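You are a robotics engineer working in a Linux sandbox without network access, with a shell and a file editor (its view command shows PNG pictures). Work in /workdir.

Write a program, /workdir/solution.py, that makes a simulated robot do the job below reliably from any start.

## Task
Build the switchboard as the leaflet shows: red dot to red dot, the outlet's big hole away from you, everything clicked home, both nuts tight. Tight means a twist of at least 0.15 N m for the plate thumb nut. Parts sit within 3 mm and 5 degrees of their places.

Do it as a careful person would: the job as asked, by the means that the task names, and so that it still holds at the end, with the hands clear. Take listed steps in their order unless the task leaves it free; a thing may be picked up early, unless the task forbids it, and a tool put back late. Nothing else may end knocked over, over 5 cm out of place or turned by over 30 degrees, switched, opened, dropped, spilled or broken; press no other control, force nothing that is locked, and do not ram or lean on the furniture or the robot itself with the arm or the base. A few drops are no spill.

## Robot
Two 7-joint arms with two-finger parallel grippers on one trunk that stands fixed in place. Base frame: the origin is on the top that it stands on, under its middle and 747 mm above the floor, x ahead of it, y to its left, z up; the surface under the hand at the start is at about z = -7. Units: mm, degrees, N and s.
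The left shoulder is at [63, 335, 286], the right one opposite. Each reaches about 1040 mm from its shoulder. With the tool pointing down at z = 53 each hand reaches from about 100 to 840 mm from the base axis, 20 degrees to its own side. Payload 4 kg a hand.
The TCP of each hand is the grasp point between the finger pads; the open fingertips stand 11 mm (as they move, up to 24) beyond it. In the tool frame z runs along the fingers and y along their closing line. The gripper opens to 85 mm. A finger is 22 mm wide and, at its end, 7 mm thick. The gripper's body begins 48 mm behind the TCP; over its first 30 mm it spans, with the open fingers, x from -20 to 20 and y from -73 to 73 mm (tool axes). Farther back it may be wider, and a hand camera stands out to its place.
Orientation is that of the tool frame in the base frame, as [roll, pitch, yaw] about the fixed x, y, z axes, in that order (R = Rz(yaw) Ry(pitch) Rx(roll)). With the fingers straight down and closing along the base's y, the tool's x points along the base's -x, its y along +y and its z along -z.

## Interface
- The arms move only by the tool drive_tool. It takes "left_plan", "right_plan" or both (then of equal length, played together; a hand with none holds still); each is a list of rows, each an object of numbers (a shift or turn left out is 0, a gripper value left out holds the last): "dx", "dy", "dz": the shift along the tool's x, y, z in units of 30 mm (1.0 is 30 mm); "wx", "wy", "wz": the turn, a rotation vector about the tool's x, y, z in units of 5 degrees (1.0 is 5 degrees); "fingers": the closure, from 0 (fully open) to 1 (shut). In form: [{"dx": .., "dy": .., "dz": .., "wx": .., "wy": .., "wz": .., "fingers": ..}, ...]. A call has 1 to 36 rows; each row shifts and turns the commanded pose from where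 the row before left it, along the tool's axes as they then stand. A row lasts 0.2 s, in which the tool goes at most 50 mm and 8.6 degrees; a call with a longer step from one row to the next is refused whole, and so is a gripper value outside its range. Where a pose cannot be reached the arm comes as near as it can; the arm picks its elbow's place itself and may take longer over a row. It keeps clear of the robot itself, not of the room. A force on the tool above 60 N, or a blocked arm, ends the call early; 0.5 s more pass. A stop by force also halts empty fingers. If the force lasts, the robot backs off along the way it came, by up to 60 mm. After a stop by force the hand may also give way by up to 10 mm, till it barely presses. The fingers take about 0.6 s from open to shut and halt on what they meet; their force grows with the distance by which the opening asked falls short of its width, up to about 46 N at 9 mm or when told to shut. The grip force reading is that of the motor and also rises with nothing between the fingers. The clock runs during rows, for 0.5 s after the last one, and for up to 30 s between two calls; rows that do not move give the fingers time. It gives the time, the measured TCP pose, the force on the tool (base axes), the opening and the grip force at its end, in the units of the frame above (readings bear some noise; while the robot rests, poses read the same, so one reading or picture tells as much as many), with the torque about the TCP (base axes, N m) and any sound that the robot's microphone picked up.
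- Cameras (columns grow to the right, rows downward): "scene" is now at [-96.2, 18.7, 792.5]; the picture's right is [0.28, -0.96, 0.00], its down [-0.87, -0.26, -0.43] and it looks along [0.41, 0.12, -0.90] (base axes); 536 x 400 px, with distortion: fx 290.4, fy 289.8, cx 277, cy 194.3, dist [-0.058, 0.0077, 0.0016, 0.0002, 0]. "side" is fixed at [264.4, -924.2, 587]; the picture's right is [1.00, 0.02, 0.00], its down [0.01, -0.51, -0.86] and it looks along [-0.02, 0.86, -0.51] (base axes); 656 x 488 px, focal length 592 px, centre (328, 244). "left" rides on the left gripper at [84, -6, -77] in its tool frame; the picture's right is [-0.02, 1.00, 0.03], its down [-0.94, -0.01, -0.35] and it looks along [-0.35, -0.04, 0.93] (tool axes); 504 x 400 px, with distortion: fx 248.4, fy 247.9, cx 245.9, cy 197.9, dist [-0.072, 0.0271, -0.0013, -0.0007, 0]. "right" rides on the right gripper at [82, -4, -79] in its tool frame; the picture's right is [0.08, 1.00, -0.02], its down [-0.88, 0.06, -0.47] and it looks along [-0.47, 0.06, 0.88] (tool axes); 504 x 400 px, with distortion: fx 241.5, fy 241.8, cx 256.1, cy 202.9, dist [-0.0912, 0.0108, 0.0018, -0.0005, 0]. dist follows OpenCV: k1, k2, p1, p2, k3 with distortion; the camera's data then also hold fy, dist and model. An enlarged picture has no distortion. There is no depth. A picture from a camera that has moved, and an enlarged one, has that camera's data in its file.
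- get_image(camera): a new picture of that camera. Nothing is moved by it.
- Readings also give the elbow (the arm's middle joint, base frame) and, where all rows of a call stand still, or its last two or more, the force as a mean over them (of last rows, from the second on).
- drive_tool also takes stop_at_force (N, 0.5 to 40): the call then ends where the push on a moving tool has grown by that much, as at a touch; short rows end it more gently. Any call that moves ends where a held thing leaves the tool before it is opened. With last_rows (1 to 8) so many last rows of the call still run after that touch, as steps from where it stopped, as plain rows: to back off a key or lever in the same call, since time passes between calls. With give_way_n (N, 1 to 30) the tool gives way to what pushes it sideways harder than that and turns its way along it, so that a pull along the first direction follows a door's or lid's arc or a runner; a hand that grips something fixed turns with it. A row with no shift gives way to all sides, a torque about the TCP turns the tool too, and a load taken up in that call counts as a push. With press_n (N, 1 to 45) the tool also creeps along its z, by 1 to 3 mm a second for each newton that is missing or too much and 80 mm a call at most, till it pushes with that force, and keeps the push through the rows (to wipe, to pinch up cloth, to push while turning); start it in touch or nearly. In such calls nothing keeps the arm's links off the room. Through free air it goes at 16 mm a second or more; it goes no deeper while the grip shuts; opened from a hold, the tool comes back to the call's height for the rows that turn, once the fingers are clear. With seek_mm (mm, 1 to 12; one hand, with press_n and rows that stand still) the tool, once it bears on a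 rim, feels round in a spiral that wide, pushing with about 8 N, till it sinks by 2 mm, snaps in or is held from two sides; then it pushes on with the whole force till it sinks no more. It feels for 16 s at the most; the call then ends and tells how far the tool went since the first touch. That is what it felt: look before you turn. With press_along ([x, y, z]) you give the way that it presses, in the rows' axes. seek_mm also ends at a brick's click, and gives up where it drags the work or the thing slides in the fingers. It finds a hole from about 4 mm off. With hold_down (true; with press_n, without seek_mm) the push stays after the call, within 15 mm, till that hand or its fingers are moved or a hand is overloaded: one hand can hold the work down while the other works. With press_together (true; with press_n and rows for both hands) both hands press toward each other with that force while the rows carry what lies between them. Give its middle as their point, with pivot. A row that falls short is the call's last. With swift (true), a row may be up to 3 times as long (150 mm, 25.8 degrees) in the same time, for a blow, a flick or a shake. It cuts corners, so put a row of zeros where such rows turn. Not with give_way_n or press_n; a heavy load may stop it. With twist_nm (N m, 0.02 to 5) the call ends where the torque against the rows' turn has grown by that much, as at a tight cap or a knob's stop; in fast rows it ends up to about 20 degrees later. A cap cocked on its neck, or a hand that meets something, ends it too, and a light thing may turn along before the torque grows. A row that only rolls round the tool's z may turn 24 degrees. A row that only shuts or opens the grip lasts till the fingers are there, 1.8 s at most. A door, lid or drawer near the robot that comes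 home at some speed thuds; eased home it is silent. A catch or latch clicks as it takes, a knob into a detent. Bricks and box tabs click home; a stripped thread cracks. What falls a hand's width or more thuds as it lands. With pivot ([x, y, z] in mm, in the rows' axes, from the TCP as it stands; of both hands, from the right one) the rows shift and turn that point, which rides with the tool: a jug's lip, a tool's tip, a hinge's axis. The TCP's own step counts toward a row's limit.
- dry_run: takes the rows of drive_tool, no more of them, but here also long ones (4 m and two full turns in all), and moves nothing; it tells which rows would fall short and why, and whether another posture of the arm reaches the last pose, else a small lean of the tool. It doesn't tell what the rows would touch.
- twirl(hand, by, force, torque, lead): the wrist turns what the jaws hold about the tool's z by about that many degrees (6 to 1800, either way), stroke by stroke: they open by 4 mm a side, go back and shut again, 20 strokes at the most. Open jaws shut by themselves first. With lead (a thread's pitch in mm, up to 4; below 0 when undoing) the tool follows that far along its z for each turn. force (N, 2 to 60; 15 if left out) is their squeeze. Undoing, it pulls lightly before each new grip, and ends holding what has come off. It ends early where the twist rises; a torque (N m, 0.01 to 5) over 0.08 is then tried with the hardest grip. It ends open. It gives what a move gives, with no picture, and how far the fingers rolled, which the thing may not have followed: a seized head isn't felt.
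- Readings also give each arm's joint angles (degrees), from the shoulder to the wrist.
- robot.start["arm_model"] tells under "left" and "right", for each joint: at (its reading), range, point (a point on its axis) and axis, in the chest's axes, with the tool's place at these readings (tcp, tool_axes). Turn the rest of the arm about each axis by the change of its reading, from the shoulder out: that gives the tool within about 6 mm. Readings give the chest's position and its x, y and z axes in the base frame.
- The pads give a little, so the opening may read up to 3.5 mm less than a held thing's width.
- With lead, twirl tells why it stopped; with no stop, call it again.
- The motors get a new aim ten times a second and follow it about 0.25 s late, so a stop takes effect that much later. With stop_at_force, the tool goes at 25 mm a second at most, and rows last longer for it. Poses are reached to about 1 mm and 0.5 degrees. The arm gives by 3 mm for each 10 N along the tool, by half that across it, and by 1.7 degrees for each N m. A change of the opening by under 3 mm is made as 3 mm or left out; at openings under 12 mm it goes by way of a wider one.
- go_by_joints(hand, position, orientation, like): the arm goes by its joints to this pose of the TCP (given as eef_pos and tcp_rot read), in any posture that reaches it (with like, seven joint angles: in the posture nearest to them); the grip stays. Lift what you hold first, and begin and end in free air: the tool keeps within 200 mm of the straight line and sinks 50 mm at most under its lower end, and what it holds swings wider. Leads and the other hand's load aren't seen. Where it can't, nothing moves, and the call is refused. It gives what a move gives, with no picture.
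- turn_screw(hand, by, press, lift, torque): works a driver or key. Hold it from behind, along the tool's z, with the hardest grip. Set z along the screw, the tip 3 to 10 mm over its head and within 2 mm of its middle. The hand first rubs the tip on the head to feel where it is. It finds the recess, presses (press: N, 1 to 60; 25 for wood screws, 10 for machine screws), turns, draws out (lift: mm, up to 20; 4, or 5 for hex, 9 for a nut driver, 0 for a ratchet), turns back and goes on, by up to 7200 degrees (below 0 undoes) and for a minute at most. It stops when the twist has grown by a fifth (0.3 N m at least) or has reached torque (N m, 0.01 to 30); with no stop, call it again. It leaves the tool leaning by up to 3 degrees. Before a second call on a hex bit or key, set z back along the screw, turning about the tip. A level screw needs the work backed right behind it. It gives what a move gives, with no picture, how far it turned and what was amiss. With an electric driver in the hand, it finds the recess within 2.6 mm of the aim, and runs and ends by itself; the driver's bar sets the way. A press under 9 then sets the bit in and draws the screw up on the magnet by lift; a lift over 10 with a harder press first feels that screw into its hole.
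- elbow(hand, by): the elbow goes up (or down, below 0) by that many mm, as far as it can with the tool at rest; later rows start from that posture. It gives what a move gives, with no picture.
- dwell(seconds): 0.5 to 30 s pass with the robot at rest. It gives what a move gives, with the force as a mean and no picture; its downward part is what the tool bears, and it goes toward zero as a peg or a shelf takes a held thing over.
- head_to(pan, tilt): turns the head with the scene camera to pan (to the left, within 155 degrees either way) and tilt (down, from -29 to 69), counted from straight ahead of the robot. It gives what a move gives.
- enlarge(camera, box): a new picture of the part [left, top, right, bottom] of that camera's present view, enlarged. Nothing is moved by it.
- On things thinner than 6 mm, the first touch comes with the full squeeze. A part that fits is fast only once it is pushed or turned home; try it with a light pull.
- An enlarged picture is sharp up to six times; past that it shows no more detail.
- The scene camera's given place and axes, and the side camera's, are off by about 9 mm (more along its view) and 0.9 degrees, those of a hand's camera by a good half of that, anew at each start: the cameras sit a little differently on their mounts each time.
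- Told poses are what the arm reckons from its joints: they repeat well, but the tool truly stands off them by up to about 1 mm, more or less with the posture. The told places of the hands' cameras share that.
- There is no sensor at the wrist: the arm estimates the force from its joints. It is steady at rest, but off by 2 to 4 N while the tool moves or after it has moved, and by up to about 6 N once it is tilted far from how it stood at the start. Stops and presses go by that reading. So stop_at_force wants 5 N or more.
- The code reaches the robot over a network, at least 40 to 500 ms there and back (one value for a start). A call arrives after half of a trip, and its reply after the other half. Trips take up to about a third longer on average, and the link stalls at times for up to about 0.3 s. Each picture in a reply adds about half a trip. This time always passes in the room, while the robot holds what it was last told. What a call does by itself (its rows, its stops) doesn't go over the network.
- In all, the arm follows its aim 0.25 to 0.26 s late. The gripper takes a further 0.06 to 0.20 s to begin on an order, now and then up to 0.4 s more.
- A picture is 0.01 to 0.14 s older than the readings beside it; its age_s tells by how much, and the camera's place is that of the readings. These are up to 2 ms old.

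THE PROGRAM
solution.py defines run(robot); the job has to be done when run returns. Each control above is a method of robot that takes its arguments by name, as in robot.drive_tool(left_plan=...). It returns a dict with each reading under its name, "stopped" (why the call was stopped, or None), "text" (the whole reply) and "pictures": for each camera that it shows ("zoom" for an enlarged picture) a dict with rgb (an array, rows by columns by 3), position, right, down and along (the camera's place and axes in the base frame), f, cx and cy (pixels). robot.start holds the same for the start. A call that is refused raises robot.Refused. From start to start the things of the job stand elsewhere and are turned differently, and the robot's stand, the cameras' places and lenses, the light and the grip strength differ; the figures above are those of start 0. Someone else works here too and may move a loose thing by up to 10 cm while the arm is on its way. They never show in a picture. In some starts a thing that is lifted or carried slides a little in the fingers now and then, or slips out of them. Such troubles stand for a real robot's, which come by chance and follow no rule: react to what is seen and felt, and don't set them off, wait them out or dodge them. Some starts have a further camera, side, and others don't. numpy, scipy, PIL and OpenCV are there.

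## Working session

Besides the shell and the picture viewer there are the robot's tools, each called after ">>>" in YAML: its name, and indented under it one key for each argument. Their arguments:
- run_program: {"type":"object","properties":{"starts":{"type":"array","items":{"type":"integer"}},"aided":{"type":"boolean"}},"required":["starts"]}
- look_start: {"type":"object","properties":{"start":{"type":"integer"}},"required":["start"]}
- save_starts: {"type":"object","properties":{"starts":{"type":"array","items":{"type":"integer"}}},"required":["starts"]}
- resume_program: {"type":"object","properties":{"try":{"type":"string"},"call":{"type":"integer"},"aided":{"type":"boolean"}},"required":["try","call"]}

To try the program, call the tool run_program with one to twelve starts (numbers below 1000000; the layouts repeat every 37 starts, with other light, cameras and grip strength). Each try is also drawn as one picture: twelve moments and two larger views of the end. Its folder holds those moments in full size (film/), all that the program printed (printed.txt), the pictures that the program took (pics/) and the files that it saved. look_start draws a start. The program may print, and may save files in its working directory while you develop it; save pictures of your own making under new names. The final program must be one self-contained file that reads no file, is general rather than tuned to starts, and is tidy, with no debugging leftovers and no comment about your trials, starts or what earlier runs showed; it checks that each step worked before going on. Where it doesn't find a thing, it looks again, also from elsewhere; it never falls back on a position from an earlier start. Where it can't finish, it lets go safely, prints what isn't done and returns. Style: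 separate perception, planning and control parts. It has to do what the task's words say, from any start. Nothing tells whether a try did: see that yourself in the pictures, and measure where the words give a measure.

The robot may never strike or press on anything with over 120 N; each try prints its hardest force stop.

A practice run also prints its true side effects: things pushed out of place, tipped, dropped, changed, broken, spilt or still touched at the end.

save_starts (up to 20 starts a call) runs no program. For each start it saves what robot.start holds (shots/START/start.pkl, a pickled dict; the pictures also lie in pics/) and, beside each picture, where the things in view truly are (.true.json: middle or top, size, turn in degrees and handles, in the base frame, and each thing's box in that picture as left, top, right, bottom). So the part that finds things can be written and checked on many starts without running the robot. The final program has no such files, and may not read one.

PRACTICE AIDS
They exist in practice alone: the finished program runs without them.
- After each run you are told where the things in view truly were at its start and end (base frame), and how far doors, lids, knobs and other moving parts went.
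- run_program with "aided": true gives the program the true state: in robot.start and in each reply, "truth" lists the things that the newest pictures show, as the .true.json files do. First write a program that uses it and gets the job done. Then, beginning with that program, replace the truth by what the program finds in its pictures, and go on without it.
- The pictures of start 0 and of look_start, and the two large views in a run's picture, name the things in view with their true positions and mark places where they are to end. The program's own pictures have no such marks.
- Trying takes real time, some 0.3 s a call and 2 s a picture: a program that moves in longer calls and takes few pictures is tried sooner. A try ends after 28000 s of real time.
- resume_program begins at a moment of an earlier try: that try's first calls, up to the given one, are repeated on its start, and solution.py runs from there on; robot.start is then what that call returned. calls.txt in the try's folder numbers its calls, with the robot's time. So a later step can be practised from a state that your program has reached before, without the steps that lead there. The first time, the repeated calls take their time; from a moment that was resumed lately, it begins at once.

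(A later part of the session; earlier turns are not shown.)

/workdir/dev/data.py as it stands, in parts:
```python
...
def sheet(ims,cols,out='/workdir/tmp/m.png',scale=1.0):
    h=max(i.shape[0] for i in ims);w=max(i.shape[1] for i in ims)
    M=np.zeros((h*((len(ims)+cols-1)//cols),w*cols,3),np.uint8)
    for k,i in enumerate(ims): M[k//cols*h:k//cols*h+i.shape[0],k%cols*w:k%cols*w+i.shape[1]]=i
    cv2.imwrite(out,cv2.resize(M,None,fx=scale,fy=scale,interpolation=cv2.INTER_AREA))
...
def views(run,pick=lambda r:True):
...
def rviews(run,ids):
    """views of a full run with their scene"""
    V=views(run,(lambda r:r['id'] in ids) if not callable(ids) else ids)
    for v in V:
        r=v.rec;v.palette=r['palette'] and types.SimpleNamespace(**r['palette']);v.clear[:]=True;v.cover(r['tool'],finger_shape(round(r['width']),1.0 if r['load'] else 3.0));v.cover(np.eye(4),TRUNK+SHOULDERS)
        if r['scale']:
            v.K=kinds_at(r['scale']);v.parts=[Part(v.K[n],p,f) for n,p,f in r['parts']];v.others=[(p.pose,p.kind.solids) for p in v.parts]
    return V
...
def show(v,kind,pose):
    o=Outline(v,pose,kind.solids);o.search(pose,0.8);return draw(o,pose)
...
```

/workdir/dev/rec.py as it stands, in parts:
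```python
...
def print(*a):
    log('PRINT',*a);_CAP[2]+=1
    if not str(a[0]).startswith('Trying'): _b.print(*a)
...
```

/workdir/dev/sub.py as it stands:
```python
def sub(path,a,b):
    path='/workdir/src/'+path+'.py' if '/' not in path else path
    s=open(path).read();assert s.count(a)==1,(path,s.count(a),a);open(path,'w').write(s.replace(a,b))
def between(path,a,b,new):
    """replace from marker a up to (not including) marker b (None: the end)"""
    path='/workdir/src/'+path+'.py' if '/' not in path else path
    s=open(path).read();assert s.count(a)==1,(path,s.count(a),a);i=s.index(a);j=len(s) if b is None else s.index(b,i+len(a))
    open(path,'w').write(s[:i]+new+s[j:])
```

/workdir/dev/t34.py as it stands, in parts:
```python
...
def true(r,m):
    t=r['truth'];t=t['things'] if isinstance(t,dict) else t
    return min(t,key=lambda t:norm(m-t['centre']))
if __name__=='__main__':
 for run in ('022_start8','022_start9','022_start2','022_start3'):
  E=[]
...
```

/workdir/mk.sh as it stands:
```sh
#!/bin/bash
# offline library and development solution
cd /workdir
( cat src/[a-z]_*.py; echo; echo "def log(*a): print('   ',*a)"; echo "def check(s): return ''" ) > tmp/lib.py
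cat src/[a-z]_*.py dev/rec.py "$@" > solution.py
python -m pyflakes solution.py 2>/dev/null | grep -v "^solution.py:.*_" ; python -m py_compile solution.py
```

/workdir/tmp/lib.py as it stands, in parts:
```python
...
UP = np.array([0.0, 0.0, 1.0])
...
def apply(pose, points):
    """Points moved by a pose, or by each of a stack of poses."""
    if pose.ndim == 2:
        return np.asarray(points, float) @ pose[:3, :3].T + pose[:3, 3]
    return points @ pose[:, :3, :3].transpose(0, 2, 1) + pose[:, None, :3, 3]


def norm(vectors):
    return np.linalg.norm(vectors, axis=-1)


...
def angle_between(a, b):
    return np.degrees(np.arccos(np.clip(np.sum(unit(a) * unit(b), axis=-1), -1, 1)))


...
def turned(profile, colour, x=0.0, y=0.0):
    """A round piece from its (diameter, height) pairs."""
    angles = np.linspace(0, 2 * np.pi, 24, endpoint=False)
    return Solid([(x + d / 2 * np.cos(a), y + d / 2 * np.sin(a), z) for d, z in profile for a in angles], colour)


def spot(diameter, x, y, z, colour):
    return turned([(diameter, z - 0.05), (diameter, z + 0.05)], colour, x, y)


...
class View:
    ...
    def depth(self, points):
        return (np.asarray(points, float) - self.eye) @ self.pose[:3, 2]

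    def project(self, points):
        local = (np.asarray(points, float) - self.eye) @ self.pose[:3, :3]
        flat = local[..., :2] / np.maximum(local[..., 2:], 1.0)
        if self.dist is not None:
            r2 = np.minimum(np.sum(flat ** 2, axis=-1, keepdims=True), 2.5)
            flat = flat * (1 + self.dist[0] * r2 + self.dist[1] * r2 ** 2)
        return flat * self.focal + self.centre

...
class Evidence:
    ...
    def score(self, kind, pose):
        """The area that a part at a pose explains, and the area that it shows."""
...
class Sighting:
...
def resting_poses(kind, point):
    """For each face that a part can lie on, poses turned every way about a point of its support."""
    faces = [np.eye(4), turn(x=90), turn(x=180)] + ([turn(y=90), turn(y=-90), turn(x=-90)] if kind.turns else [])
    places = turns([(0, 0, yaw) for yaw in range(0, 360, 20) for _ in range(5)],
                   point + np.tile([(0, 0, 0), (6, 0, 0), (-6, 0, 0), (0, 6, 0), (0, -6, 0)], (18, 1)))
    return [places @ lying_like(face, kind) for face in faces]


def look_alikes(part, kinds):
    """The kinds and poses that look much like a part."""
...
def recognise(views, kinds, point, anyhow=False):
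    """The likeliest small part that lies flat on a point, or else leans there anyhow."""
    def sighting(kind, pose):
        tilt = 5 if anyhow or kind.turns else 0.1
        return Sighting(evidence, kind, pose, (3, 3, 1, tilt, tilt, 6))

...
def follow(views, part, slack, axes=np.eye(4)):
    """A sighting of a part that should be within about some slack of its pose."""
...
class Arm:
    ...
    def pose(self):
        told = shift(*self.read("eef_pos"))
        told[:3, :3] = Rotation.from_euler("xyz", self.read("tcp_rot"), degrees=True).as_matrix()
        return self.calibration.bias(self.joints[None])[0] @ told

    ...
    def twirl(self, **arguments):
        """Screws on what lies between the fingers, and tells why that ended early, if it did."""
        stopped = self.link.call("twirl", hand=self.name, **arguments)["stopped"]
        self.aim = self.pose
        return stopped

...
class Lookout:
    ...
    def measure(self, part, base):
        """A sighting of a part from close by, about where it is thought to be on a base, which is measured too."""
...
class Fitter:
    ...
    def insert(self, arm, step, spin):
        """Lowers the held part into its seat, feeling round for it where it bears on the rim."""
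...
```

>>> run_program:
  starts: [0,1,3,4,5,6]
  aided: true

```text
start 0: the program ran to its end; ended at 2453 s after 1145 calls; force stops 0; side effects: none; picture: runs/023_start0/film.png
truly, at the start (base frame, mm): module grid middle [398.0, 291.0, 7.0], turned -84.0 degrees; face plate middle [507.0, -232.0, 3.0], turned -86.0 degrees; fuse module middle [347.0, -274.0, 5.0], turned -163.0 degrees; indicator module middle [8.0, 158.0, 5.0], turned 34.0 degrees; outlet module middle [194.0, 594.0, 8.0], turned 123.0 degrees; switch module middle [258.0, 395.0, 5.0], turned 170.0 degrees; switch module middle [295.0, 465.0, 5.0], turned 169.0 degrees; switch module middle [164.0, 242.0, 5.0], turned -48.0 degrees; switch module middle [121.0, 524.0, 5.0], turned 70.0 degrees; switch module middle [418.0, -401.0, 5.0], turned 13.0 degrees; bell push module middle [345.0, -388.0, 5.0], turned 84.0 degrees; fan regulator module middle [280.0, -197.0, 14.0], turned 50.0 degrees; fuse carrier middle [194.0, -285.0, 0.0], turned 66.0 degrees; regulator cap middle [269.0, -283.0, 1.0], turned 23.0 degrees; plate thumb nut middle [211.0, 310.0, 1.0], turned 32.0 degrees; plate thumb nut middle [125.0, -137.0, 1.0], turned -67.0 degrees
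truly, at the end (base frame, mm): module grid middle [283.0, 62.0, 44.0], turned -84.0 degrees; face plate middle [283.0, 63.0, 52.0], turned -84.0 degrees; fuse module middle [269.0, 192.0, 49.0], turned 96.0 degrees; indicator module middle [271.0, 169.0, 48.0], turned 96.0 degrees; outlet module middle [275.0, 133.0, 47.0], turned -84.0 degrees; switch module middle [279.0, 98.0, 49.0], turned -84.0 degrees; switch module middle [284.0, 51.0, 49.0], turned -84.0 degrees; switch module middle [282.0, 74.0, 49.0], turned -84.0 degrees; switch module middle [289.0, 4.0, 49.0], turned -84.0 degrees; switch module middle [287.0, 27.0, 49.0], turned -84.0 degrees; bell push module middle [292.0, -20.0, 49.0], turned -84.0 degrees; fan regulator module middle [296.0, -55.0, 52.0], turned 96.0 degrees; fuse carrier middle [269.0, 192.0, 73.0], turned 96.0 degrees; regulator cap middle [296.0, -55.0, 70.0], turned 42.0 degrees; plate thumb nut middle [264.0, 230.0, 64.0], turned -40.0 degrees; plate thumb nut middle [302.0, -107.0, 64.0], turned -144.0 degrees
The switchboard is built.

start 1: the program ran to its end; ended at 2015 s after 882 calls; force stops 0; side effects: none; picture: runs/023_start1/film.png
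truly, at the start (base frame, mm): module grid middle [441.0, 146.0, 2.0], turned 105.0 degrees; face plate middle [477.0, -331.0, 4.0], turned -95.0 degrees; fuse module middle [212.0, 130.0, 1.0], turned -81.0 degrees; indicator module middle [338.0, -553.0, 1.0], turned -10.0 degrees; outlet module middle [245.0, 311.0, 5.0], turned 178.0 degrees; switch module middle [45.0, 97.0, 1.0], turned -63.0 degrees; switch module middle [160.0, 240.0, 1.0], turned 164.0 degrees; switch module middle [208.0, -487.0, 1.0], turned 61.0 degrees; switch module middle [188.0, -112.0, 1.0], turned -21.0 degrees; switch module middle [390.0, -509.0, 1.0], turned 87.0 degrees; bell push module middle [103.0, -485.0, 1.0], turned 148.0 degrees; fan regulator module middle [303.0, -435.0, 10.0], turned 122.0 degrees; fuse carrier middle [399.0, -335.0, -3.0], turned 117.0 degrees; regulator cap middle [351.0, 177.0, -2.0], turned -171.0 degrees; plate thumb nut middle [137.0, -48.0, -2.0], turned -32.0 degrees; plate thumb nut middle [292.0, -368.0, -2.0], turned 17.0 degrees
truly, at the end (base frame, mm): module grid middle [318.0, -114.0, 38.0], turned -84.0 degrees; face plate middle [318.0, -114.0, 45.0], turned -84.0 degrees; fuse module middle [305.0, 8.0, 43.0], turned -83.0 degrees; indicator module middle [308.0, -14.0, 42.0], turned 96.0 degrees; outlet module middle [311.0, -47.0, 41.0], turned -84.0 degrees; switch module middle [318.0, -102.0, 43.0], turned -84.0 degrees; switch module middle [325.0, -169.0, 43.0], turned -84.0 degrees; switch module middle [320.0, -125.0, 43.0], turned -84.0 degrees; switch module middle [315.0, -80.0, 43.0], turned -84.0 degrees; switch module middle [322.0, -147.0, 43.0], turned -84.0 degrees; bell push module middle [327.0, -191.0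, 43.0], turned -84.0 degrees; fan regulator module middle [331.0, -224.0, 46.0], turned -84.0 degrees; fuse carrier middle [305.0, 8.0, 65.0], turned 96.0 degrees; regulator cap middle [331.0, -224.0, 63.0], turned 61.0 degrees; plate thumb nut middle [300.0, 45.0, 57.0], turned 30.0 degrees; plate thumb nut middle [335.0, -272.0, 57.0], turned 68.0 degrees
The switchboard is built.

start 3: the program ran to its end; ended at 1953 s after 968 calls; force stops 0; side effects: none; picture: runs/023_start3/film.png
truly, at the start (base frame, mm): module grid middle [440.0, 345.0, 9.0], turned -95.0 degrees; face plate middle [400.0, -112.0, 7.0], turned 86.0 degrees; fuse module middle [268.0, -120.0, 7.0], turned -86.0 degrees; indicator module middle [520.0, 391.0, 7.0], turned -64.0 degrees; outlet module middle [150.0, -281.0, 11.0], turned -134.0 degrees; switch module middle [170.0, 138.0, 7.0], turned -105.0 degrees; switch module middle [265.0, 491.0, 7.0], turned 138.0 degrees; switch module middle [311.0, 614.0, 7.0], turned -115.0 degrees; switch module middle [290.0, 427.0, 7.0], turned 101.0 degrees; switch module middle [159.0, 410.0, 7.0], turned 73.0 degrees; bell push module middle [386.0, -344.0, 7.0], turned 147.0 degrees; fan regulator module middle [158.0, 550.0, 17.0], turned 166.0 degrees; fuse carrier middle [106.0, 186.0, 3.0], turned 23.0 degrees; regulator cap middle [144.0, -137.0, 4.0], turned -77.0 degrees; plate thumb nut middle [95.0, 44.0, 4.0], turned -167.0 degrees; plate thumb nut middle [269.0, -258.0, 4.0], turned 138.0 degrees
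truly, at the end (base frame, mm): module grid middle [291.0, 169.0, 48.0], turned -96.0 degrees; face plate middle [291.0, 169.0, 57.0], turned 84.0 degrees; fuse module middle [307.0, 306.0, 54.0], turned -97.0 degrees; indicator module middle [304.0, 281.0, 53.0], turned -96.0 degrees; outlet module middle [300.0, 244.0, 51.0], turned -96.0 degrees; switch module middle [296.0, 207.0, 54.0], turned -96.0 degrees; switch module middle [290.0, 157.0, 54.0], turned -96.0 degrees; switch module middle [287.0, 132.0, 54.0], turned -96.0 degrees; switch module middle [293.0, 182.0, 55.0], turned -96.0 degrees; switch module middle [285.0, 108.0, 54.0], turned -97.0 degrees; bell push module middle [282.0, 83.0, 54.0], turned -97.0 degrees; fan regulator module middle [277.0, 46.0, 57.0], turned 84.0 degrees; fuse carrier middle [307.0, 306.0, 79.0], turned 83.0 degrees; regulator cap middle [277.0, 46.0, 76.0], turned -67.0 degrees; plate thumb nut middle [312.0, 345.0, 69.0], turned -120.0 degrees; plate thumb nut middle [270.0, -8.0, 69.0], turned 151.0 degrees
The switchboard is built.

start 4: the program ran to its end; ended at 1982 s after 953 calls; force stops 0; side effects: none; picture: runs/023_start4/film.png
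truly, at the start (base frame, mm): module grid middle [476.0, 125.0, 6.0], turned 83.0 degrees; face plate middle [518.0, -555.0, 6.0], turned 99.0 degrees; fuse module middle [329.0, -499.0, 8.0], turned 10.0 degrees; indicator module middle [364.0, 52.0, 8.0], turned -95.0 degrees; outlet module middle [126.0, -24.0, 11.0], turned 104.0 degrees; switch module middle [78.0, 116.0, 8.0], turned -125.0 degrees; switch module middle [196.0, 124.0, 8.0], turned -1.0 degrees; switch module middle [126.0, 187.0, 8.0], turned -168.0 degrees; switch module middle [282.0, -580.0, 8.0], turned -123.0 degrees; switch module middle [411.0, -177.0, 8.0], turned -3.0 degrees; bell push module middle [362.0, 190.0, 8.0], turned 29.0 degrees; fan regulator module middle [196.0, -501.0, 17.0], turned -10.0 degrees; fuse carrier middle [228.0, -576.0, 3.0], turned 17.0 degrees; regulator cap middle [318.0, -624.0, 4.0], turned -1.0 degrees; plate thumb nut middle [184.0, -262.0, 4.0], turned -87.0 degrees; plate thumb nut middle [187.0, -165.0, 4.0], turned -117.0 degrees
truly, at the end (base frame, mm): module grid middle [323.0, -209.0, 48.0], turned -85.0 degrees; face plate middle [323.0, -208.0, 56.0], turned 95.0 degrees; fuse module middle [311.0, -74.0, 54.0], turned -85.0 degrees; indicator module middle [314.0, -99.0, 53.0], turned -85.0 degrees; outlet module middle [317.0, -135.0, 51.0], turned -85.0 degrees; switch module middle [327.0, -245.0, 53.0], turned -85.0 degrees; switch module middle [322.0, -197.0, 54.0], turned -85.0 degrees; switch module middle [329.0, -270.0, 53.0], turned -85.0 degrees; switch module middle [325.0, -221.0, 53.0], turned -85.0 degrees; switch module middle [320.0, -172.0, 53.0], turned -85.0 degrees; bell push module middle [331.0, -294.0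, 53.0], turned -85.0 degrees; fan regulator module middle [334.0, -331.0, 57.0], turned -85.0 degrees; fuse carrier middle [311.0, -74.0, 78.0], turned -85.0 degrees; regulator cap middle [334.0, -331.0, 75.0], turned -40.0 degrees; plate thumb nut middle [338.0, -384.0, 69.0], turned 25.0 degrees; plate thumb nut middle [307.0, -34.0, 69.0], turned -175.0 degrees
The switchboard is built.

start 5: the program ran to its end; ended at 3909 s after 2191 calls; force stops 0; side effects: none; picture: runs/023_start5/film.png
truly, at the start (base frame, mm): module grid middle [443.0, 157.0, 13.0], turned -91.0 degrees; face plate middle [466.0, -251.0, 13.0], turned -95.0 degrees; fuse module middle [77.0, 217.0, 11.0], turned 55.0 degrees; indicator module middle [325.0, -338.0, 11.0], turned 52.0 degrees; outlet module middle [519.0, 150.0, 14.0], turned 148.0 degrees; switch module middle [139.0, -51.0, 11.0], turned -112.0 degrees; switch module middle [204.0, 364.0, 11.0], turned -26.0 degrees; switch module middle [261.0, 321.0, 11.0], turned -146.0 degrees; switch module middle [241.0, -495.0, 11.0], turned 147.0 degrees; switch module middle [309.0, -423.0, 11.0], turned -150.0 degrees; bell push module middle [297.0, 233.0, 11.0], turned -77.0 degrees; fan regulator module middle [97.0, -236.0, 20.0], turned -179.0 degrees; fuse carrier middle [186.0, -379.0, 6.0], turned -178.0 degrees; regulator cap middle [179.0, -213.0, 7.0], turned -176.0 degrees; plate thumb nut middle [215.0, -140.0, 7.0], turned -135.0 degrees; plate thumb nut middle [166.0, 190.0, 7.0], turned 116.0 degrees
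truly, at the end (base frame, mm): module grid middle [316.0, -58.0, 49.0], turned -87.0 degrees; face plate middle [316.0, -58.0, 58.0], turned -87.0 degrees; fuse module middle [310.0, 72.0, 55.0], turned -88.0 degrees; indicator module middle [312.0, 49.0, 54.0], turned 93.0 degrees; outlet module middle [313.0, 13.0, 53.0], turned -87.0 degrees; switch module middle [315.0, -22.0, 55.0], turned -87.0 degrees; switch module middle [319.0, -117.0, 55.0], turned -88.0 degrees; switch module middle [316.0, -46.0, 55.0], turned -87.0 degrees; switch module middle [318.0, -93.0, 55.0], turned -87.0 degrees; switch module middle [317.0, -69.0, 56.0], turned -87.0 degrees; bell push module middle [320.0, -140.0, 55.0], turned -87.0 degrees; fan regulator module middle [321.0, -176.0, 58.0], turned -88.0 degrees; fuse carrier middle [310.0, 72.0, 79.0], turned -88.0 degrees; regulator cap middle [321.0, -176.0, 76.0], turned 156.0 degrees; plate thumb nut middle [307.0, 112.0, 70.0], turned 104.0 degrees; plate thumb nut middle [232.0, 217.0, 9.0], turned -9.0 degrees
DEV CAP

start 6: the program ran to its end; ended at 2150 s after 937 calls; force stops 0; side effects: none; picture: runs/023_start6/film.png
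truly, at the start (base frame, mm): module grid middle [447.0, 230.0, 6.0], turned -87.0 degrees; face plate middle [440.0, -206.0, 6.0], turned -109.0 degrees; fuse module middle [480.0, -445.0, 4.0], turned 175.0 degrees; indicator module middle [563.0, -182.0, 4.0], turned -167.0 degrees; outlet module middle [126.0, 412.0, 8.0], turned -47.0 degrees; switch module middle [100.0, -179.0, 4.0], turned 71.0 degrees; switch module middle [216.0, 356.0, 4.0], turned 14.0 degrees; switch module middle [188.0, -464.0, 4.0], turned -39.0 degrees; switch module middle [290.0, 515.0, 4.0], turned -69.0 degrees; switch module middle [183.0, 454.0, 4.0], turned -127.0 degrees; bell push module middle [145.0, 136.0, 4.0], turned 85.0 degrees; fan regulator module middle [168.0, -44.0, 14.0], turned 101.0 degrees; fuse carrier middle [182.0, -237.0, 0.0], turned 150.0 degrees; regulator cap middle [159.0, 268.0, 0.0], turned 88.0 degrees; plate thumb nut middle [325.0, 327.0, 0.0], turned 2.0 degrees; plate thumb nut middle [220.0, -326.0, 0.0], turned 145.0 degrees
truly, at the end (base frame, mm): module grid middle [301.0, 32.0, 46.0], turned -92.0 degrees; face plate middle [301.0, 32.0, 54.0], turned -92.0 degrees; fuse module middle [306.0, 172.0, 52.0], turned -92.0 degrees; indicator module middle [305.0, 146.0, 51.0], turned -92.0 degrees; outlet module middle [304.0, 108.0, 49.0], turned -92.0 degrees; switch module middle [303.0, 70.0, 52.0], turned -92.0 degrees; switch module middle [299.0, -31.0, 52.0], turned -93.0 degrees; switch module middle [300.0, -6.0, 52.0], turned -92.0 degrees; switch module middle [301.0, 19.0, 52.0], turned -92.0 degrees; switch module middle [302.0, 45.0, 52.0], turned -92.0 degrees; bell push module middle [299.0, -57.0, 52.0], turned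 -92.0 degrees; fan regulator module middle [297.0, -95.0, 55.0], turned 88.0 degrees; fuse carrier middle [306.0, 172.0, 77.0], turned -92.0 degrees; regulator cap middle [297.0, -95.0, 74.0], turned 167.0 degrees; plate thumb nut middle [306.0, 213.0, 67.0], turned -20.0 degrees; plate thumb nut middle [294.0, -150.0, 67.0], turned 99.0 degrees
The switchboard is built.
```

```bash
cd /workdir; cp -r src tmp/src_023; cat > dev/p.sh <<'E'
#!/bin/bash
# troubles of all starts of a run
for d in /workdir/runs/$1_start*; do echo "== ${d##*/} $(grep -m1 -o 'box \[.*' $d/out.txt | sed 's/  */ /g') $(grep -c 'note .*T \(none\|WRONG\)' $d/out.txt) false, $(grep -c NOFOLLOW $d/out.txt) nofollow, $(grep -c sought $d/out.txt) sought"; grep "PRINT Try\|PRINT Stop\|REFUSED\|Traceback\|blocked\|out of reach" $d/out.txt | sed 's/PRINT Trying again: //' | cut -c1-${2:-110}; done
E
chmod +x dev/p.sh; dev/p.sh 023
```

```text
== 023_start0 box [282.7 61.9 39.1] -83.58 0.9998 0.92 0 false, 0 nofollow, 4 sought
[758 c387] the indicator has turned in the fingers.
[1007 c513] the switch slipped in the left hand.
[1071 c548] the switch slipped in the left hand.
[1439 c746] the switch slipped in the left hand.
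[1513 c789] the switch has shifted.
[1939 c1010] the carrier isn't where it was.
[2402 c1124] the nut doesn't get tight.
== 023_start1 box [ 317.9 -113.2 33.8] -83.71 0.9402 0.97 0 false, 0 nofollow, 0 sought
[1648 c813] the nut doesn't get tight.
[1905 c857] the nut doesn't get tight.
== 023_start3 box [291.1 168.3 43.4] -96.7 1.0505 0.94 0 false, 0 nofollow, 20 sought
[522 c308] the fuse isn't where it was.
== 023_start4 box [ 322.4 -209.2 43. ] -84.8 1.0373 0.97 0 false, 0 nofollow, 0 sought
[1231 c681] the bell push has turned in the fingers.
[1681 c871] the nut doesn't get tight.
[1930 c931] the nut doesn't get tight.
== 023_start5 box [316.1 -57. 44.7] -87.23 0.9989 0.93 68 false, 20 nofollow, 0 sought
[880 c490] the switch isn't where it was.
[1439 c813] the plate slipped in the right hand.
[1666 c952] the nut slipped in the right hand.
[1749 c996] the nut slipped in the left hand.
[1844 c1045] the nut isn't where it was.
[2517 c1375] the nut doesn't get tight.
[2800 c1557] the nut is nowhere to be seen.
[2931 c1643] the nut is nowhere to be seen.
[3110 c1741] the nut is nowhere to be seen.
[3264 c1830] the nut is nowhere to be seen.
[3434 c1925] the nut is nowhere to be seen.
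[3563 c2005] the nut is nowhere to be seen.
[3721 c2096] the nut is nowhere to be seen.
[3909 c2191] the nut is nowhere to be seen.
== 023_start6 box [300.5 31.4 40.8] -91.9 1.0728 0.95 0 false, 0 nofollow, 0 sought
```

```bash
cd /workdir && cat > dev/r.sh <<'E'
#!/bin/bash
# r.sh RUN from to [width] [exclude]: log lines of a range of calls
awk -v a=$2 -v b=$3 '{c=$2;gsub(/[^0-9]/,"",c); if(c+0>=a && c+0<=b) print}' /workdir/runs/$1/out.txt | grep -v "changed by as much\|${5:- mv \| posture \| odd \| still }" | sed 's/array//g;s/\[ */[/g;s/  */ /g' | cut -c1-${4:-140}
E
chmod +x dev/r.sh; for s in 0 1 3 4 5 6; do grep -h "rolled\| twirl " runs/023_start$s/out.txt | sed 's/\[ */[/g;s/  */ /g;s/the twist at the wrist rose to the torque asked for/TORQUE/' | cut -c1-210 | awk '!s[$0]++' | sed "s/^/$s /"; done
```

```text
0 [2129 c1090] .. fingers rolled: 980.0 strokes: 6
0 [2129 c1090] twirl None [-0.1 -0.1 -2.5] [-0.4 1.3 100.1] 31.6
0 [2208 c1091] .. fingers rolled: 875.0 strokes: 7 stopped: TORQUE
0 [2208 c1091] twirl TORQUE [0.1 0.7 -3.8] [-0.5 1.9 156.5] 31.6
0 [2329 c1121] .. fingers rolled: 950.0 strokes: 6
0 [2329 c1121] twirl None [0.4 -1.3 -2.3] [0.3 0.6 129.6] 33.6
0 [2399 c1122] .. fingers rolled: 900.0 strokes: 6
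0 [2399 c1122] twirl None [0.6 -0.6 -4. ] [1.2 0.4 129.5] 32.5
0 [2433 c1134] .. fingers rolled: 45.0 strokes: 2 stopped: TORQUE
0 [2433 c1134] twirl TORQUE [-0.2 -0.1 -0. ] [0.3 -0.1 7.9] 31.6
1 [1574 c810] .. fingers rolled: 1020.0 strokes: 6
1 [1574 c810] twirl None [-0.2 0.7 -3.3] [0.1 -0.3 59.8] 30.4
1 [1645 c811] .. fingers rolled: 900.0 strokes: 6
1 [1645 c811] twirl None [-0.3 0.8 -5.7] [-0.5 -0.4 58.9] 29.2
1 [1712 c824] .. fingers rolled: 564.0 strokes: 5 stopped: TORQUE
1 [1712 c824] twirl TORQUE [-0.1 0.4 -1.1] [0.4 -0. -158. ] 30.4
1 [1831 c854] .. fingers rolled: 930.0 strokes: 6
1 [1831 c854] twirl None [-0.3 0.7 -1.9] [-6.5 6.1 149.6] 29.2
1 [1902 c855] .. fingers rolled: 900.0 strokes: 6
1 [1902 c855] twirl None [-0.6 1.2 -3.4] [-6.6 6.3 150.3] 29.2
1 [1983 c868] .. fingers rolled: 640.0 strokes: 6 stopped: TORQUE
1 [1983 c868] twirl TORQUE [0.1 -0.6 -0.9] [0. -0.2 130.5] 31.2
3 [1668 c927] .. fingers rolled: 920.0 strokes: 6
3 [1668 c927] twirl None [-0.2 0. -3.2] [0.3 -2. 160.5] 32.7
3 [1746 c928] .. fingers rolled: 875.0 strokes: 7 stopped: TORQUE
3 [1746 c928] twirl TORQUE [0.1 0.4 -5.8] [0.1 1. -134.8] 32.7
3 [1848 c954] .. fingers rolled: 940.0 strokes: 6
3 [1848 c954] twirl None [-0.5 0.5 -2.3] [-0. -1.8 139.5] 32.7
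3 [1926 c955] .. fingers rolled: 850.0 strokes: 7 stopped: TORQUE
3 [1926 c955] twirl TORQUE [0.4 -0. -4.8] [0.8 0.9 -134.4] 32.7
4 [1608 c868] .. fingers rolled: 950.0 strokes: 6
4 [1608 c868] twirl None [-0.2 -0.1 -2.5] [-0.6 0.6 129.6] 33.9
4 [1678 c869] .. fingers rolled: 900.0 strokes: 6
4 [1678 c869] twirl None [-0.1 0.4 -3.7] [0.1 1.4 129.6] 33.1
4 [1712 c881] .. fingers rolled: 41.0 strokes: 2 stopped: TORQUE
4 [1712 c881] twirl TORQUE [-0.6 0.5 0.1] [-0.1 -0.2 -2.2] 34.3
4 [1857 c928] .. fingers rolled: 930.0 strokes: 6
4 [1857 c928] twirl None [-0. 0.3 -1.7] [0. 0.7 149.9] 34.3
4 [1927 c929] .. fingers rolled: 900.0 strokes: 6
4 [1927 c929] twirl None [-0.5 0.1 -3.8] [0.4 -0.3 149.4] 34.3
4 [1964 c942] .. fingers rolled: 72.0 strokes: 3 stopped: TORQUE
4 [1964 c942] twirl TORQUE [-0.8 0.3 -0.5] [0.2 -0.1 -91.7] 34.3
5 [2444 c1372] .. fingers rolled: 1000.0 strokes: 6
5 [2444 c1372] twirl None [-0.2 -0. -3.5] [-0.1 -0.3 80. ] 32.4
5 [2514 c1373] .. fingers rolled: 900.0 strokes: 6
5 [2514 c1373] twirl None [-0.9 -0. -4.8] [-1. -0.3 80.1] 31.6
5 [2656 c1464] .. fingers rolled: 130.0 strokes: 3 stopped: TORQUE
5 [2656 c1464] twirl TORQUE [-0.4 -0.9 -0.1] [0.2 0. -86.7] 31.6
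6 [1837 c892] .. fingers rolled: 970.0 strokes: 6
6 [1837 c892] twirl None [-0.4 0.5 -3.3] [-0.1 1.5 109.5] 35.6
6 [1914 c893] .. fingers rolled: 842.0 strokes: 7 stopped: TORQUE
6 [1914 c893] twirl TORQUE [-1.2 0.5 -6.7] [-0.3 -0.6 -140.3] 36.0
6 [2035 c923] .. fingers rolled: 940.0 strokes: 6
6 [2035 c923] twirl None [-0.1 0.4 -3.2] [-1. 0.2 139.9] 34.1
6 [2120 c924] .. fingers rolled: 869.0 strokes: 8 stopped: TORQUE
6 [2120 c924] twirl TORQUE [-0.5 0.2 -4.4] [0.5 -0.8 -145.5] 34.1
```

```bash
cd /workdir && sed -n '926,931p' runs/023_start3/calls.txt | cut -c1-160; cat > solution.py <<'E'
import numpy as np
def run(robot):
    s=robot.start;h=min(('left','right'),key=lambda h:s[h+'_eef_pos'][2]);P=np.array(s[h+'_eef_pos'])
    def nut():
        t=robot.get_image(camera=h)['truth'];t=t['things'] if isinstance(t,dict) else t
        return min((x for x in t if 'nut' in x['name']),key=lambda x:np.linalg.norm(P-x['centre']))
    def go(rows,**k):
        r=robot.drive_tool(**{h+'_plan':rows+[{'dx':0.}]*3},**k);n=nut()
        print('yaw',r[h+'_tcp_rot'][2],'Mz',r[h+'_moment'][2],'nut',n.get('yaw'),n['centre'][2],r.get('heard') or '');return r
    print(nut())
    go([{'fingers':1.}])
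    for k in range(14):
        r=go([{'wz':.06 if k<8 else .4}])
    for k in range(4): go([{'wz':2.}])
    for k in range(8): go([{'wz':-.2 if k<5 else -2}])
    for q in (.25,.4,.6,.9,1.3):
        r=robot.twirl(hand=h,by=200,force=20,torque=q,lead=1.);print(q,r['stopped'],r.get('fingers rolled'),r.get('heard'),nut().get('yaw'))
E
```

```text
926 1605.1 s drive_tool
927 1668.3 s twirl
928 1746.2 s twirl
929 1747.1 s drive_tool
930 1748.7 s drive_tool
931 1748.9 s dry_run
```

>>> resume_program:
  try: "023_start3"
  call: 928
  aided: true

```text
start 3: the program ran to its end; ended at 1877 s after 65 calls; force stops 0; side effects: none; picture: runs/024_start3/film.png
truly, at the start (base frame, mm): module grid middle [440.0, 345.0, 9.0], turned -95.0 degrees; face plate middle [400.0, -112.0, 7.0], turned 86.0 degrees; fuse module middle [268.0, -120.0, 7.0], turned -86.0 degrees; indicator module middle [520.0, 391.0, 7.0], turned -64.0 degrees; outlet module middle [150.0, -281.0, 11.0], turned -134.0 degrees; switch module middle [170.0, 138.0, 7.0], turned -105.0 degrees; switch module middle [265.0, 491.0, 7.0], turned 138.0 degrees; switch module middle [311.0, 614.0, 7.0], turned -115.0 degrees; switch module middle [290.0, 427.0, 7.0], turned 101.0 degrees; switch module middle [159.0, 410.0, 7.0], turned 73.0 degrees; bell push module middle [386.0, -344.0, 7.0], turned 147.0 degrees; fan regulator module middle [158.0, 550.0, 17.0], turned 166.0 degrees; fuse carrier middle [106.0, 186.0, 3.0], turned 23.0 degrees; regulator cap middle [144.0, -137.0, 4.0], turned -77.0 degrees; plate thumb nut middle [95.0, 44.0, 4.0], turned -167.0 degrees; plate thumb nut middle [269.0, -258.0, 4.0], turned 138.0 degrees
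truly, at the end (base frame, mm): module grid middle [291.0, 169.0, 48.0], turned -96.0 degrees; face plate middle [291.0, 169.0, 57.0], turned 84.0 degrees; fuse module middle [307.0, 306.0, 54.0], turned -97.0 degrees; indicator module middle [304.0, 281.0, 53.0], turned -96.0 degrees; outlet module middle [300.0, 244.0, 51.0], turned -96.0 degrees; switch module middle [296.0, 207.0, 54.0], turned -96.0 degrees; switch module middle [290.0, 157.0, 54.0], turned -96.0 degrees; switch module middle [287.0, 132.0, 54.0], turned -96.0 degrees; switch module middle [293.0, 182.0, 54.0], turned -96.0 degrees; switch module middle [285.0, 108.0, 54.0], turned -97.0 degrees; bell push module middle [282.0, 83.0, 54.0], turned -97.0 degrees; fan regulator module middle [277.0, 46.0, 57.0], turned 84.0 degrees; fuse carrier middle [307.0, 306.0, 79.0], turned 83.0 degrees; regulator cap middle [277.0, 46.0, 76.0], turned -67.0 degrees; plate thumb nut middle [312.0, 345.0, 69.0], turned -130.0 degrees; plate thumb nut middle [269.0, -258.0, 4.0], turned 138.0 degrees
{'name': 'plate thumb nut', 'centre': [312.0, 345.0, 69.0], 'size': [23.0, 23.0, 17.0], 'yaw': -120.0, 'tilt': 0, 'foot_top_z': [61.0, 78.0]}
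yaw 173.3 Mz -0.21 nut -120.0 69.0 
yaw 173.3 Mz -0.16 nut -120.0 69.0 
yaw 172.9 Mz 0.04 nut -120.0 69.0 
yaw 172.8 Mz -0.06 nut -120.0 69.0 
yaw 172.5 Mz 0.15 nut -120.0 69.0 
yaw 172.2 Mz -0.06 nut -120.0 69.0 
yaw 171.9 Mz 0.13 nut -120.0 69.0 
yaw 171.7 Mz 0.22 nut -120.0 69.0 
yaw 171.4 Mz -0.03 nut -120.0 69.0 
yaw 169.7 Mz 0.23 nut -121.0 69.0 
yaw 167.5 Mz 0.1 nut -123.0 69.0 
yaw 165.6 Mz 0.19 nut -124.0 69.0 
yaw 163.8 Mz 0.25 nut -125.0 69.0 
yaw 161.7 Mz 0.52 nut -127.0 69.0 
yaw 159.7 Mz 0.05 nut -127.0 69.0 
yaw 149.6 Mz 0.38 nut -128.0 69.0 
yaw 139.1 Mz -0.06 nut -128.0 69.0 
yaw 128.9 Mz -0.1 nut -128.0 69.0 
yaw 119.6 Mz -0.08 nut -128.0 69.0 
yaw 119.8 Mz 0.05 nut -128.0 69.0 
yaw 120.6 Mz -0.36 nut -127.0 69.0 
yaw 121.6 Mz -0.32 nut -127.0 69.0 
yaw 122.5 Mz -0.3 nut -127.0 69.0 
yaw 123.7 Mz -0.03 nut -126.0 69.0 
yaw 133.9 Mz -0.31 nut -116.0 69.0 
yaw 144.0 Mz -0.13 nut -106.0 69.0 
yaw 153.9 Mz -0.12 nut -96.0 69.0 
0.25 the twist at the wrist rose to the torque asked for 17.0 None -122.0
0.4 the twist at the wrist rose to the torque asked for 1.0 None -127.0
0.6 None 200.0 None -128.0
0.9 None 200.0 None -129.0
1.3 None 200.0 None -130.0
```

```bash
cd /workdir && dev/r.sh 023_start5 945 1360 120 " mv \| posture \|NOFOLL\|align\| grip \| load " | awk '/ odd /{n++; if(n>5) next} !/ odd /{n=0} 1' | head -90
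```

```text
[1656 c945] confirm [-0. 0.4 0. ] [-0. 0. 0.] m 0.67 s 0.97 T [0.5 0.4 -0.1] tilt 0
[1666 c952] .. stopped in row 8 (right hand): the held thing left the tool; the commanded pose is now the measured one
[1666 c952] PRINT Trying again: the nut slipped in the right hand.
[1691 c969] odd [259.9 186.2 -1.4] 0.72
[1691 c969] odd [-45.5 180.7 -1.4] 0.28
[1691 c969] odd [579.9 6.5 0.9] 0.26
[1691 c969] odd [-39.9 66.6 -1.4] 0.26
[1691 c969] odd [-42.6 122.9 -1.4] 0.26
[1728 c984] note nut [258.1 187.9 6.5] 180 m 0.57 s 0.70 T [0.1 -0.1 -0.5] tilt 180
[1728 c984] ADVANCE nut [215.8 -140.3 6.9] rss 272 cpu 104
[1728 c984] move nut left 1.7 final lean 0 w 22 42 togo 0.0
[1738 c988] confirm [0.2 0.5 -0. ] [-0.1 -0. -0. ] m 0.68 s 0.89 T [0.9 0.2 -0.1] tilt 0
[1749 c996] .. stopped in row 6 (left hand): the held thing left the tool; the commanded pose is now the measured one
[1749 c996] PRINT Trying again: the nut slipped in the left hand.
[1776 c1013] odd [207. -140.1 -1.4] 0.67
[1776 c1013] odd [283.9 -265.1 10.6] 0.3
[1776 c1013] odd [259.2 -183.7 10.6] 0.26
[1776 c1013] odd [256.2 -132.9 -1.4] 0.24
[1776 c1013] odd [251.9 -34. 10.6] 0.21
[1791 c1023] note nut [208.1 -139.3 5.6] 178 m 0.63 s 0.62 T [1.1 -0.3 -1.4] tilt 180
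[1791 c1023] ADVANCE nut [258.1 187.9 6.5] rss 272 cpu 115
[1791 c1023] move nut left 36.6 [229.4 226. 9.9] lean 28 w 22 42 togo 1.0
[1803 c1027] confirm [0.2 0.3 0. ] [-0. 0. 0.] m 0.51 s 0.76 T [0.3 0.3 -0.5] tilt 180
[1825 c1038] laid True [0.6 0.1 0.4] [0.5 0.5 3.1]
[1828 c1040] ADVANCE nut [228. 218. 9.9] rss 272 cpu 119
[1828 c1040] move nut left 11.9 [204. 218. -1.3] lean 28 w 22 42 togo 0.0
[1844 c1045] confirm [4.9 5.4 0. ] [-14.2 2.4 -17.8] m 0.35 s 0.30 T [0.9 6.4 0.9] tilt 90
[1844 c1045] PRINT Trying again: the nut isn't where it was.
[1865 c1061] odd [232. 219.2 -1.4] 0.63
[1865 c1061] odd [247.2 135.4 10.6] 0.19
[1865 c1061] odd [-45.6 135.3 -1.4] 0.14
[1865 c1061] odd [444.1 211.4 -1.4] 0.14
[1879 c1070] note nut [232. 215.3 8.6] 135 m 0.43 s 0.53 T [0. -1.7 -0.4] tilt 90
[1892 c1076] note nut [236. 127.8 20.7] 90 m -0.12 s 0.08 T none
[1900 c1082] note nut [429.3 211. 9.8] 90 m -0.16 s 0.21 T none
[1953 c1123] still nut 0.72
[1953 c1123] odd [819.8 191.9 -1.4] 0.43
[1953 c1123] odd [256.7 -107. 10.6] 0.31
[1953 c1123] odd [251.5 20.8 10.6] 0.3
[1953 c1123] odd [249.6 74.1 10.6] 0.29
[1953 c1123] odd [838.7 -41.6 -1.4] 0.28
[1967 c1130] note nut [269.8 -108.5 22.4] 90 m -0.04 s 0.48 T none
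[1973 c1136] note carrier [291.1 19.2 25.8] 90 m -0.01 s 0.00 T none
[1980 c1142] note carrier [289. 72.4 25.9] 90 m 0.00 s 0.00 T none
[1990 c1148] note regulator [874.4 -38.3 21.6] 90 m 0.80 s 0.02 T none
[1998 c1154] note nut [491.6 -400.9 21.8] 90 m -0.10 s 0.13 T none
[1998 c1154] ADVANCE nut [208.1 -139.3 5.6] rss 272 cpu 140
[2010 c1157] move nut left 42.3 [603.9 -286. 9.9] lean 28 w 22 42 togo 1.0
[2023 c1163] confirm [-0.4 1.2 0. ] [-1.2 0.3 0.1] m 0.51 s 0.73 T [0.6 0.9 -1.4] tilt 180
[2043 c1173] laid False [-0.4 0.7 -2. ] [2.3 1.1 -1. ]
[2102 c1217] still nut 0.64
[2102 c1217] odd [806.9 223.9 -1.4] 0.31
[2102 c1217] odd [254.2 -60.4 10.6] 0.28
[2102 c1217] odd [415.2 313.3 -1.4] 0.28
[2102 c1217] odd [258.1 -149.6 10.6] 0.27
[2102 c1217] odd [839.8 -1.8 -1.4] 0.27
[2130 c1227] note nut [797.3 223.2 9.9] 90 m -0.11 s 0.07 T none
[2141 c1233] note carrier [293.8 -56.6 25.6] 90 m -0.01 s 0.00 T none
[2151 c1239] note nut [419.9 303.6 9.7] 90 m -0.10 s 0.17 T none
[2160 c1245] note nut [266.3 -142.7 22.7] 90 m -0.11 s 0.38 T none
[2169 c1251] note nut [265.3 -8.3 21.2] 90 m -0.03 s 0.39 T none
[2169 c1251] ADVANCE nut [612. -286. 9.9] rss 272 cpu 155
[2189 c1255] move nut right 18.5 [636. -262. -1.3] lean 28 w 22 42 togo 0.0
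[2199 c1260] confirm [-1.5 -0.6 0. ] [0. 1.1 -2.2] m 0.38 s 0.98 T [1.5 -0.6 0.9] tilt 90
[2217 c1270] laid True [0.5 -0.3 1.6] [2.7 0.3 -0.1]
[2274 c1314] still nut 0.65
[2274 c1314] odd [828.5 158.4 -1.4] 0.38
[2274 c1314] odd [478.3 9.4 9.6] 0.31
[2274 c1314] odd [232.3 215.6 -1.4] 0.24
[2274 c1314] odd [452.2 304.9 -1.4] 0.23
[2274 c1314] odd [260.3 -210.7 -1.4] 0.22
[2288 c1321] note nut [477.2 -6.5 20.6] 90 m -0.14 s 0.04 T none
[2316 c1334] note nut [234.4 217. 10.4] 95 m 0.50 s 0.47 T [2.4 0. 1.4] tilt 90
[2327 c1340] note nut [455.7 301.6 9.2] 90 m -0.11 s 0.13 T none
[2346 c1349] note nut [252.7 -210.2 9.1] 90 m -0.09 s 0.12 T none
[2354 c1355] note nut [411.5 -3.2 9.5] 90 m -0.11 s 0.09 T none
[2354 c1355] ADVANCE nut [636. -262. 6.8] rss 272 cpu 174
[2354 c1355] move nut right 2.7 final lean 0 w 22 42 togo 0.0
[2361 c1359] confirm [0.5 0.5 0. ] [-0.1 0. -0. ] m 0.67 s 0.92 T [0.5 -0.5 -0.2] tilt 0
```

```bash
cd /workdir && ./mk.sh; cat > dev/t37.py <<'E'
from t34 import *
ims=[]
V=rviews('023_start5',lambda r:(969<r['id']<=984 or 1013<r['id']<=1023 or 1045<=r['id']<=1070 or 1321<r['id']<=1334 or r['id']==1260) and r['args'][1]<200)+rviews('022_start8',lambda r:1010<r['id']<=1021 and r['args'][1]<200)
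for v in V:
    r=v.rec;T=true(r,r['args'][0]);c=v.project(np.array(T['centre']));s=22*v.focal[0]/v.depth(T['centre'])
    M=np.array([[100/s,0,100-c[0]*100/s],[0,100/s,100-c[1]*100/s]]);im=cv2.warpAffine(v.rgb[...,::-1],M,(200,200));cv2.putText(im,f'{v.id} {T["tilt"]}',(5,15),0,0.5,(0,255,255),1);ims.append(im)
sheet(ims,6)
E
export OMP_NUM_THREADS=1; python dev/t37.py
```

```text
(no output)
```

View /workdir/tmp/m.png

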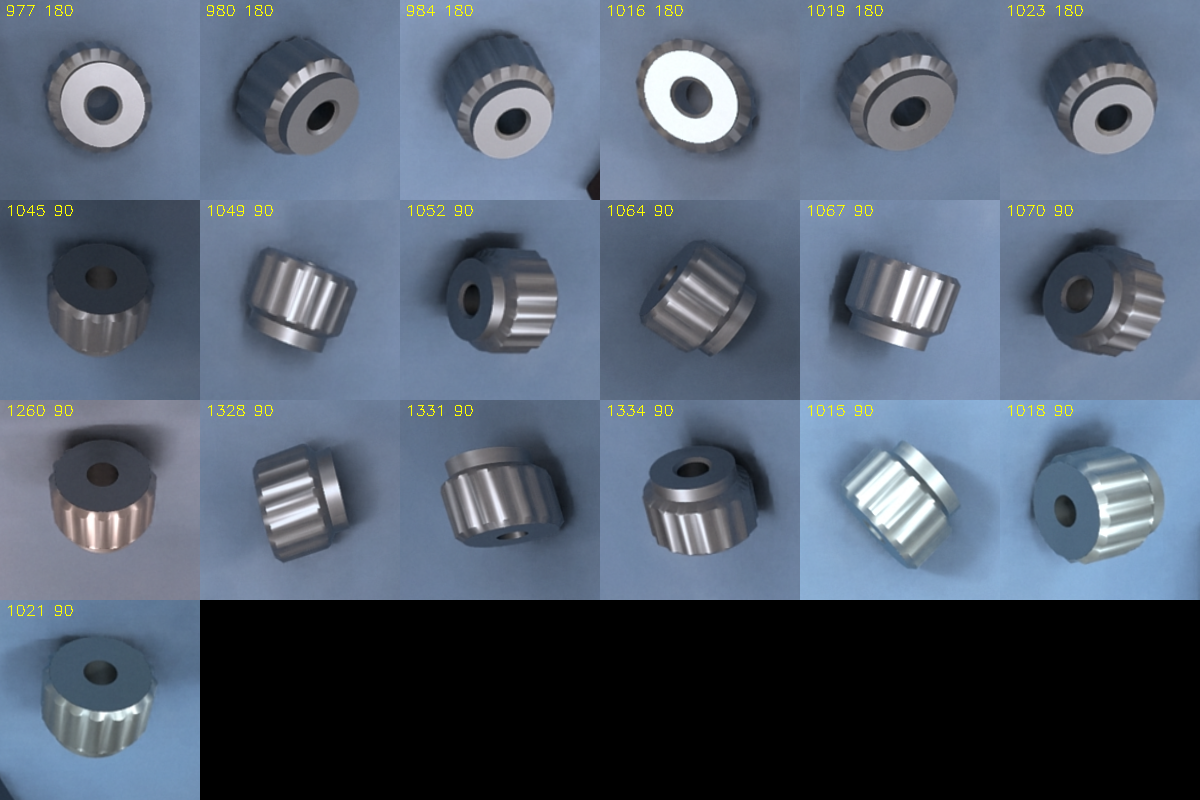

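```bash
cd /workdir && cat > tmp/e.py <<'E'
import sys;sys.path.insert(0,'dev')
from sub import *
between('g_recognise','''    if not best.kind.in_row:
        return max((sighting''','def follow(','''    alike = list(look_alikes(best, kinds))
    if best.kind.in_row:
        return sighting(*max(alike, key=lambda guess: sum(each.score(*guess)[0] for each in evidence)))
    if best.kind.turns is None:
        upright, sideways, upended = resting_poses(best.kind, np.append(apply(best.pose, best.kind.middle)[:2], point[2]))
        alike += [(best.kind, pose) for pose in (upright[0], upended[0], *sideways[::5])]
    found = sorted((sighting(*guess) for guess in alike), key=lambda each: -each.edges)
    return max((sighting(each.kind, each.pose) for each in found[:4]),
               key=lambda each: each.edges * (1 + 0.03 * each.pose[2, 2]))


''')
E
python tmp/e.py; ./mk.sh; cat > dev/t38.py <<'E'
from t34 import *
G=[('023_start5',i) for i in([977,980],[1016,1019],[1049,1052],[1064,1067],[1328,1331])]+[('022_start8',[1015,1018])]
for run in ('023_start5','023_start6','023_start1','023_start4'):
    R=[v.rec for v in views(run,lambda r:'survey' in r['tag'] and 'inspect_small' in r['tag'] and 'nut' in true(r,r['args'][0])['name'])];G.append((run,[r['id'] for r in R[:2]]))
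ims=[]
def build(d0,z0,d1,z1,z2,d3,dc,h,hole):
    return [turned([(d0, z0), (d1, z1), (d1, z2), (d3, h)], "mirror"), spot(d3+.1, 0, 0, h+.1, "steel"),turned([(dc, 0.1), (dc, z0)], "mirror"), spot(dc-.2, 0, 0, 0.1, "steel"),spot(hole, 0, 0, 0, "hole"), spot(6.55, 0, 0, h+.2, "hole")]
for run,ids in G:
    V=rviews(run,ids);r=V[0].rec;T=true(r,r['args'][0]);p=np.array([*r['args'][0][:2],r['level']]);K=V[0].K;t0=time.time()
    s=recognise(V,[k for k in K.values() if not k.long],p)
    print(ids,s.kind.name,apply(s.pose,s.kind.middle)-T['centre'],round(angle_between(s.pose[:3,2],UP)),T['tilt'],f'm {s.match:.2f} s {s.support:.2f} {time.time()-t0:.1f}s')
    for v in V:
        c=v.project(np.array(T['centre']));q=22*v.focal[0]/v.depth(T['centre']);ims.append(cv2.warpAffine(show(v,s.kind,s.pose),np.array([[100/q,0,100-c[0]*100/q],[0,100/q,100-c[1]*100/q]]),(200,200)))
    if len(sys.argv)>1: print('    ',measure(V,build,dict(d0=21,z0=4,d1=22.6,z1=5,z2=14.9,d3=20.2,dc=17,h=16,hole=6.55),s.pose,(1,.8,.6,.5),r['scale'])[1])
sheet(ims[:18],6)
E
export OMP_NUM_THREADS=1; python dev/t38.py 1
```

```text
[977, 980] nut [-0.17  0.15 -0.75] 180 180 m 0.58 s 0.63 2.6s
     {'d0': 21.0, 'z0': 4.0, 'd1': 22.74, 'z1': 3.83, 'z2': 15.2, 'd3': 20.2, 'dc': 17.4, 'h': 16.0, 'hole': 6.89}
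[1016, 1019] nut [ 1.58 -0.17 -0.63] 180 180 m 0.67 s 0.67 2.6s
     {'d0': 21.0, 'z0': 4.0, 'd1': 22.69, 'z1': 5.06, 'z2': 16.49, 'd3': 20.2, 'dc': 18.18, 'h': 16.0, 'hole': 8.17}
[1049, 1052] nut [0.66 0.28 0.91] 90 90 m 0.58 s 0.79 2.5s
     {'d0': 20.93, 'z0': 4.17, 'd1': 22.76, 'z1': 4.48, 'z2': 14.09, 'd3': 18.49, 'dc': 15.98, 'h': 16.24, 'hole': 6.29}
[1064, 1067] nut [ 0.22 -0.06  0.42] 90 90 m 0.65 s 0.87 2.6s
     {'d0': 21.65, 'z0': 4.42, 'd1': 22.98, 'z1': 5.43, 'z2': 15.07, 'd3': 20.4, 'dc': 17.84, 'h': 16.33, 'hole': 6.55}
[1328, 1331] nut [0.79 0.11 0.8 ] 90 90 m 0.65 s 0.87 2.5s
     {'d0': 22.54, 'z0': 4.82, 'd1': 23.0, 'z1': 5.77, 'z2': 14.87, 'd3': 19.86, 'dc': 17.79, 'h': 16.17, 'hole': 6.55}
[1015, 1018] nut [0.46 0.4  0.09] 90 90 m 0.54 s 0.88 2.6s
     {'d0': 21.03, 'z0': 4.91, 'd1': 22.95, 'z1': 5.29, 'z2': 15.42, 'd3': 20.11, 'dc': 17.65, 'h': 16.28, 'hole': 6.55}
[222, 225] nut [ 0.77 -0.29 -0.08] 0 0 m 0.60 s 0.93 2.4s
     {'d0': 20.28, 'z0': 2.89, 'd1': 22.86, 'z1': 4.85, 'z2': 14.91, 'd3': 20.2, 'dc': 17.92, 'h': 16.04, 'hole': 6.55}
[197, 200] nut [-0.66 -0.01  0.39] 0 0 m 0.60 s 0.92 2.4s
     {'d0': 21.09, 'z0': 3.64, 'd1': 22.75, 'z1': 5.05, 'z2': 14.91, 'd3': 20.18, 'dc': 17.8, 'h': 16.13, 'hole': 6.55}
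[217, 220] nut [ 0.15 -0.08  0.45] 0 0 m 0.69 s 0.95 2.4s
     {'d0': 21.0, 'z0': 4.0, 'd1': 22.72, 'z1': 1.06, 'z2': 10.99, 'd3': 20.2, 'dc': 21.63, 'h': 16.0, 'hole': 6.55}
[214, 217] nut [-0.46  0.04  0.62] 0 0 m 0.70 s 0.98 2.4s
     {'d0': 20.91, 'z0': 4.12, 'd1': 22.86, 'z1': 5.56, 'z2': 14.91, 'd3': 20.12, 'dc': 16.83, 'h': 16.6, 'hole': 6.55}
```

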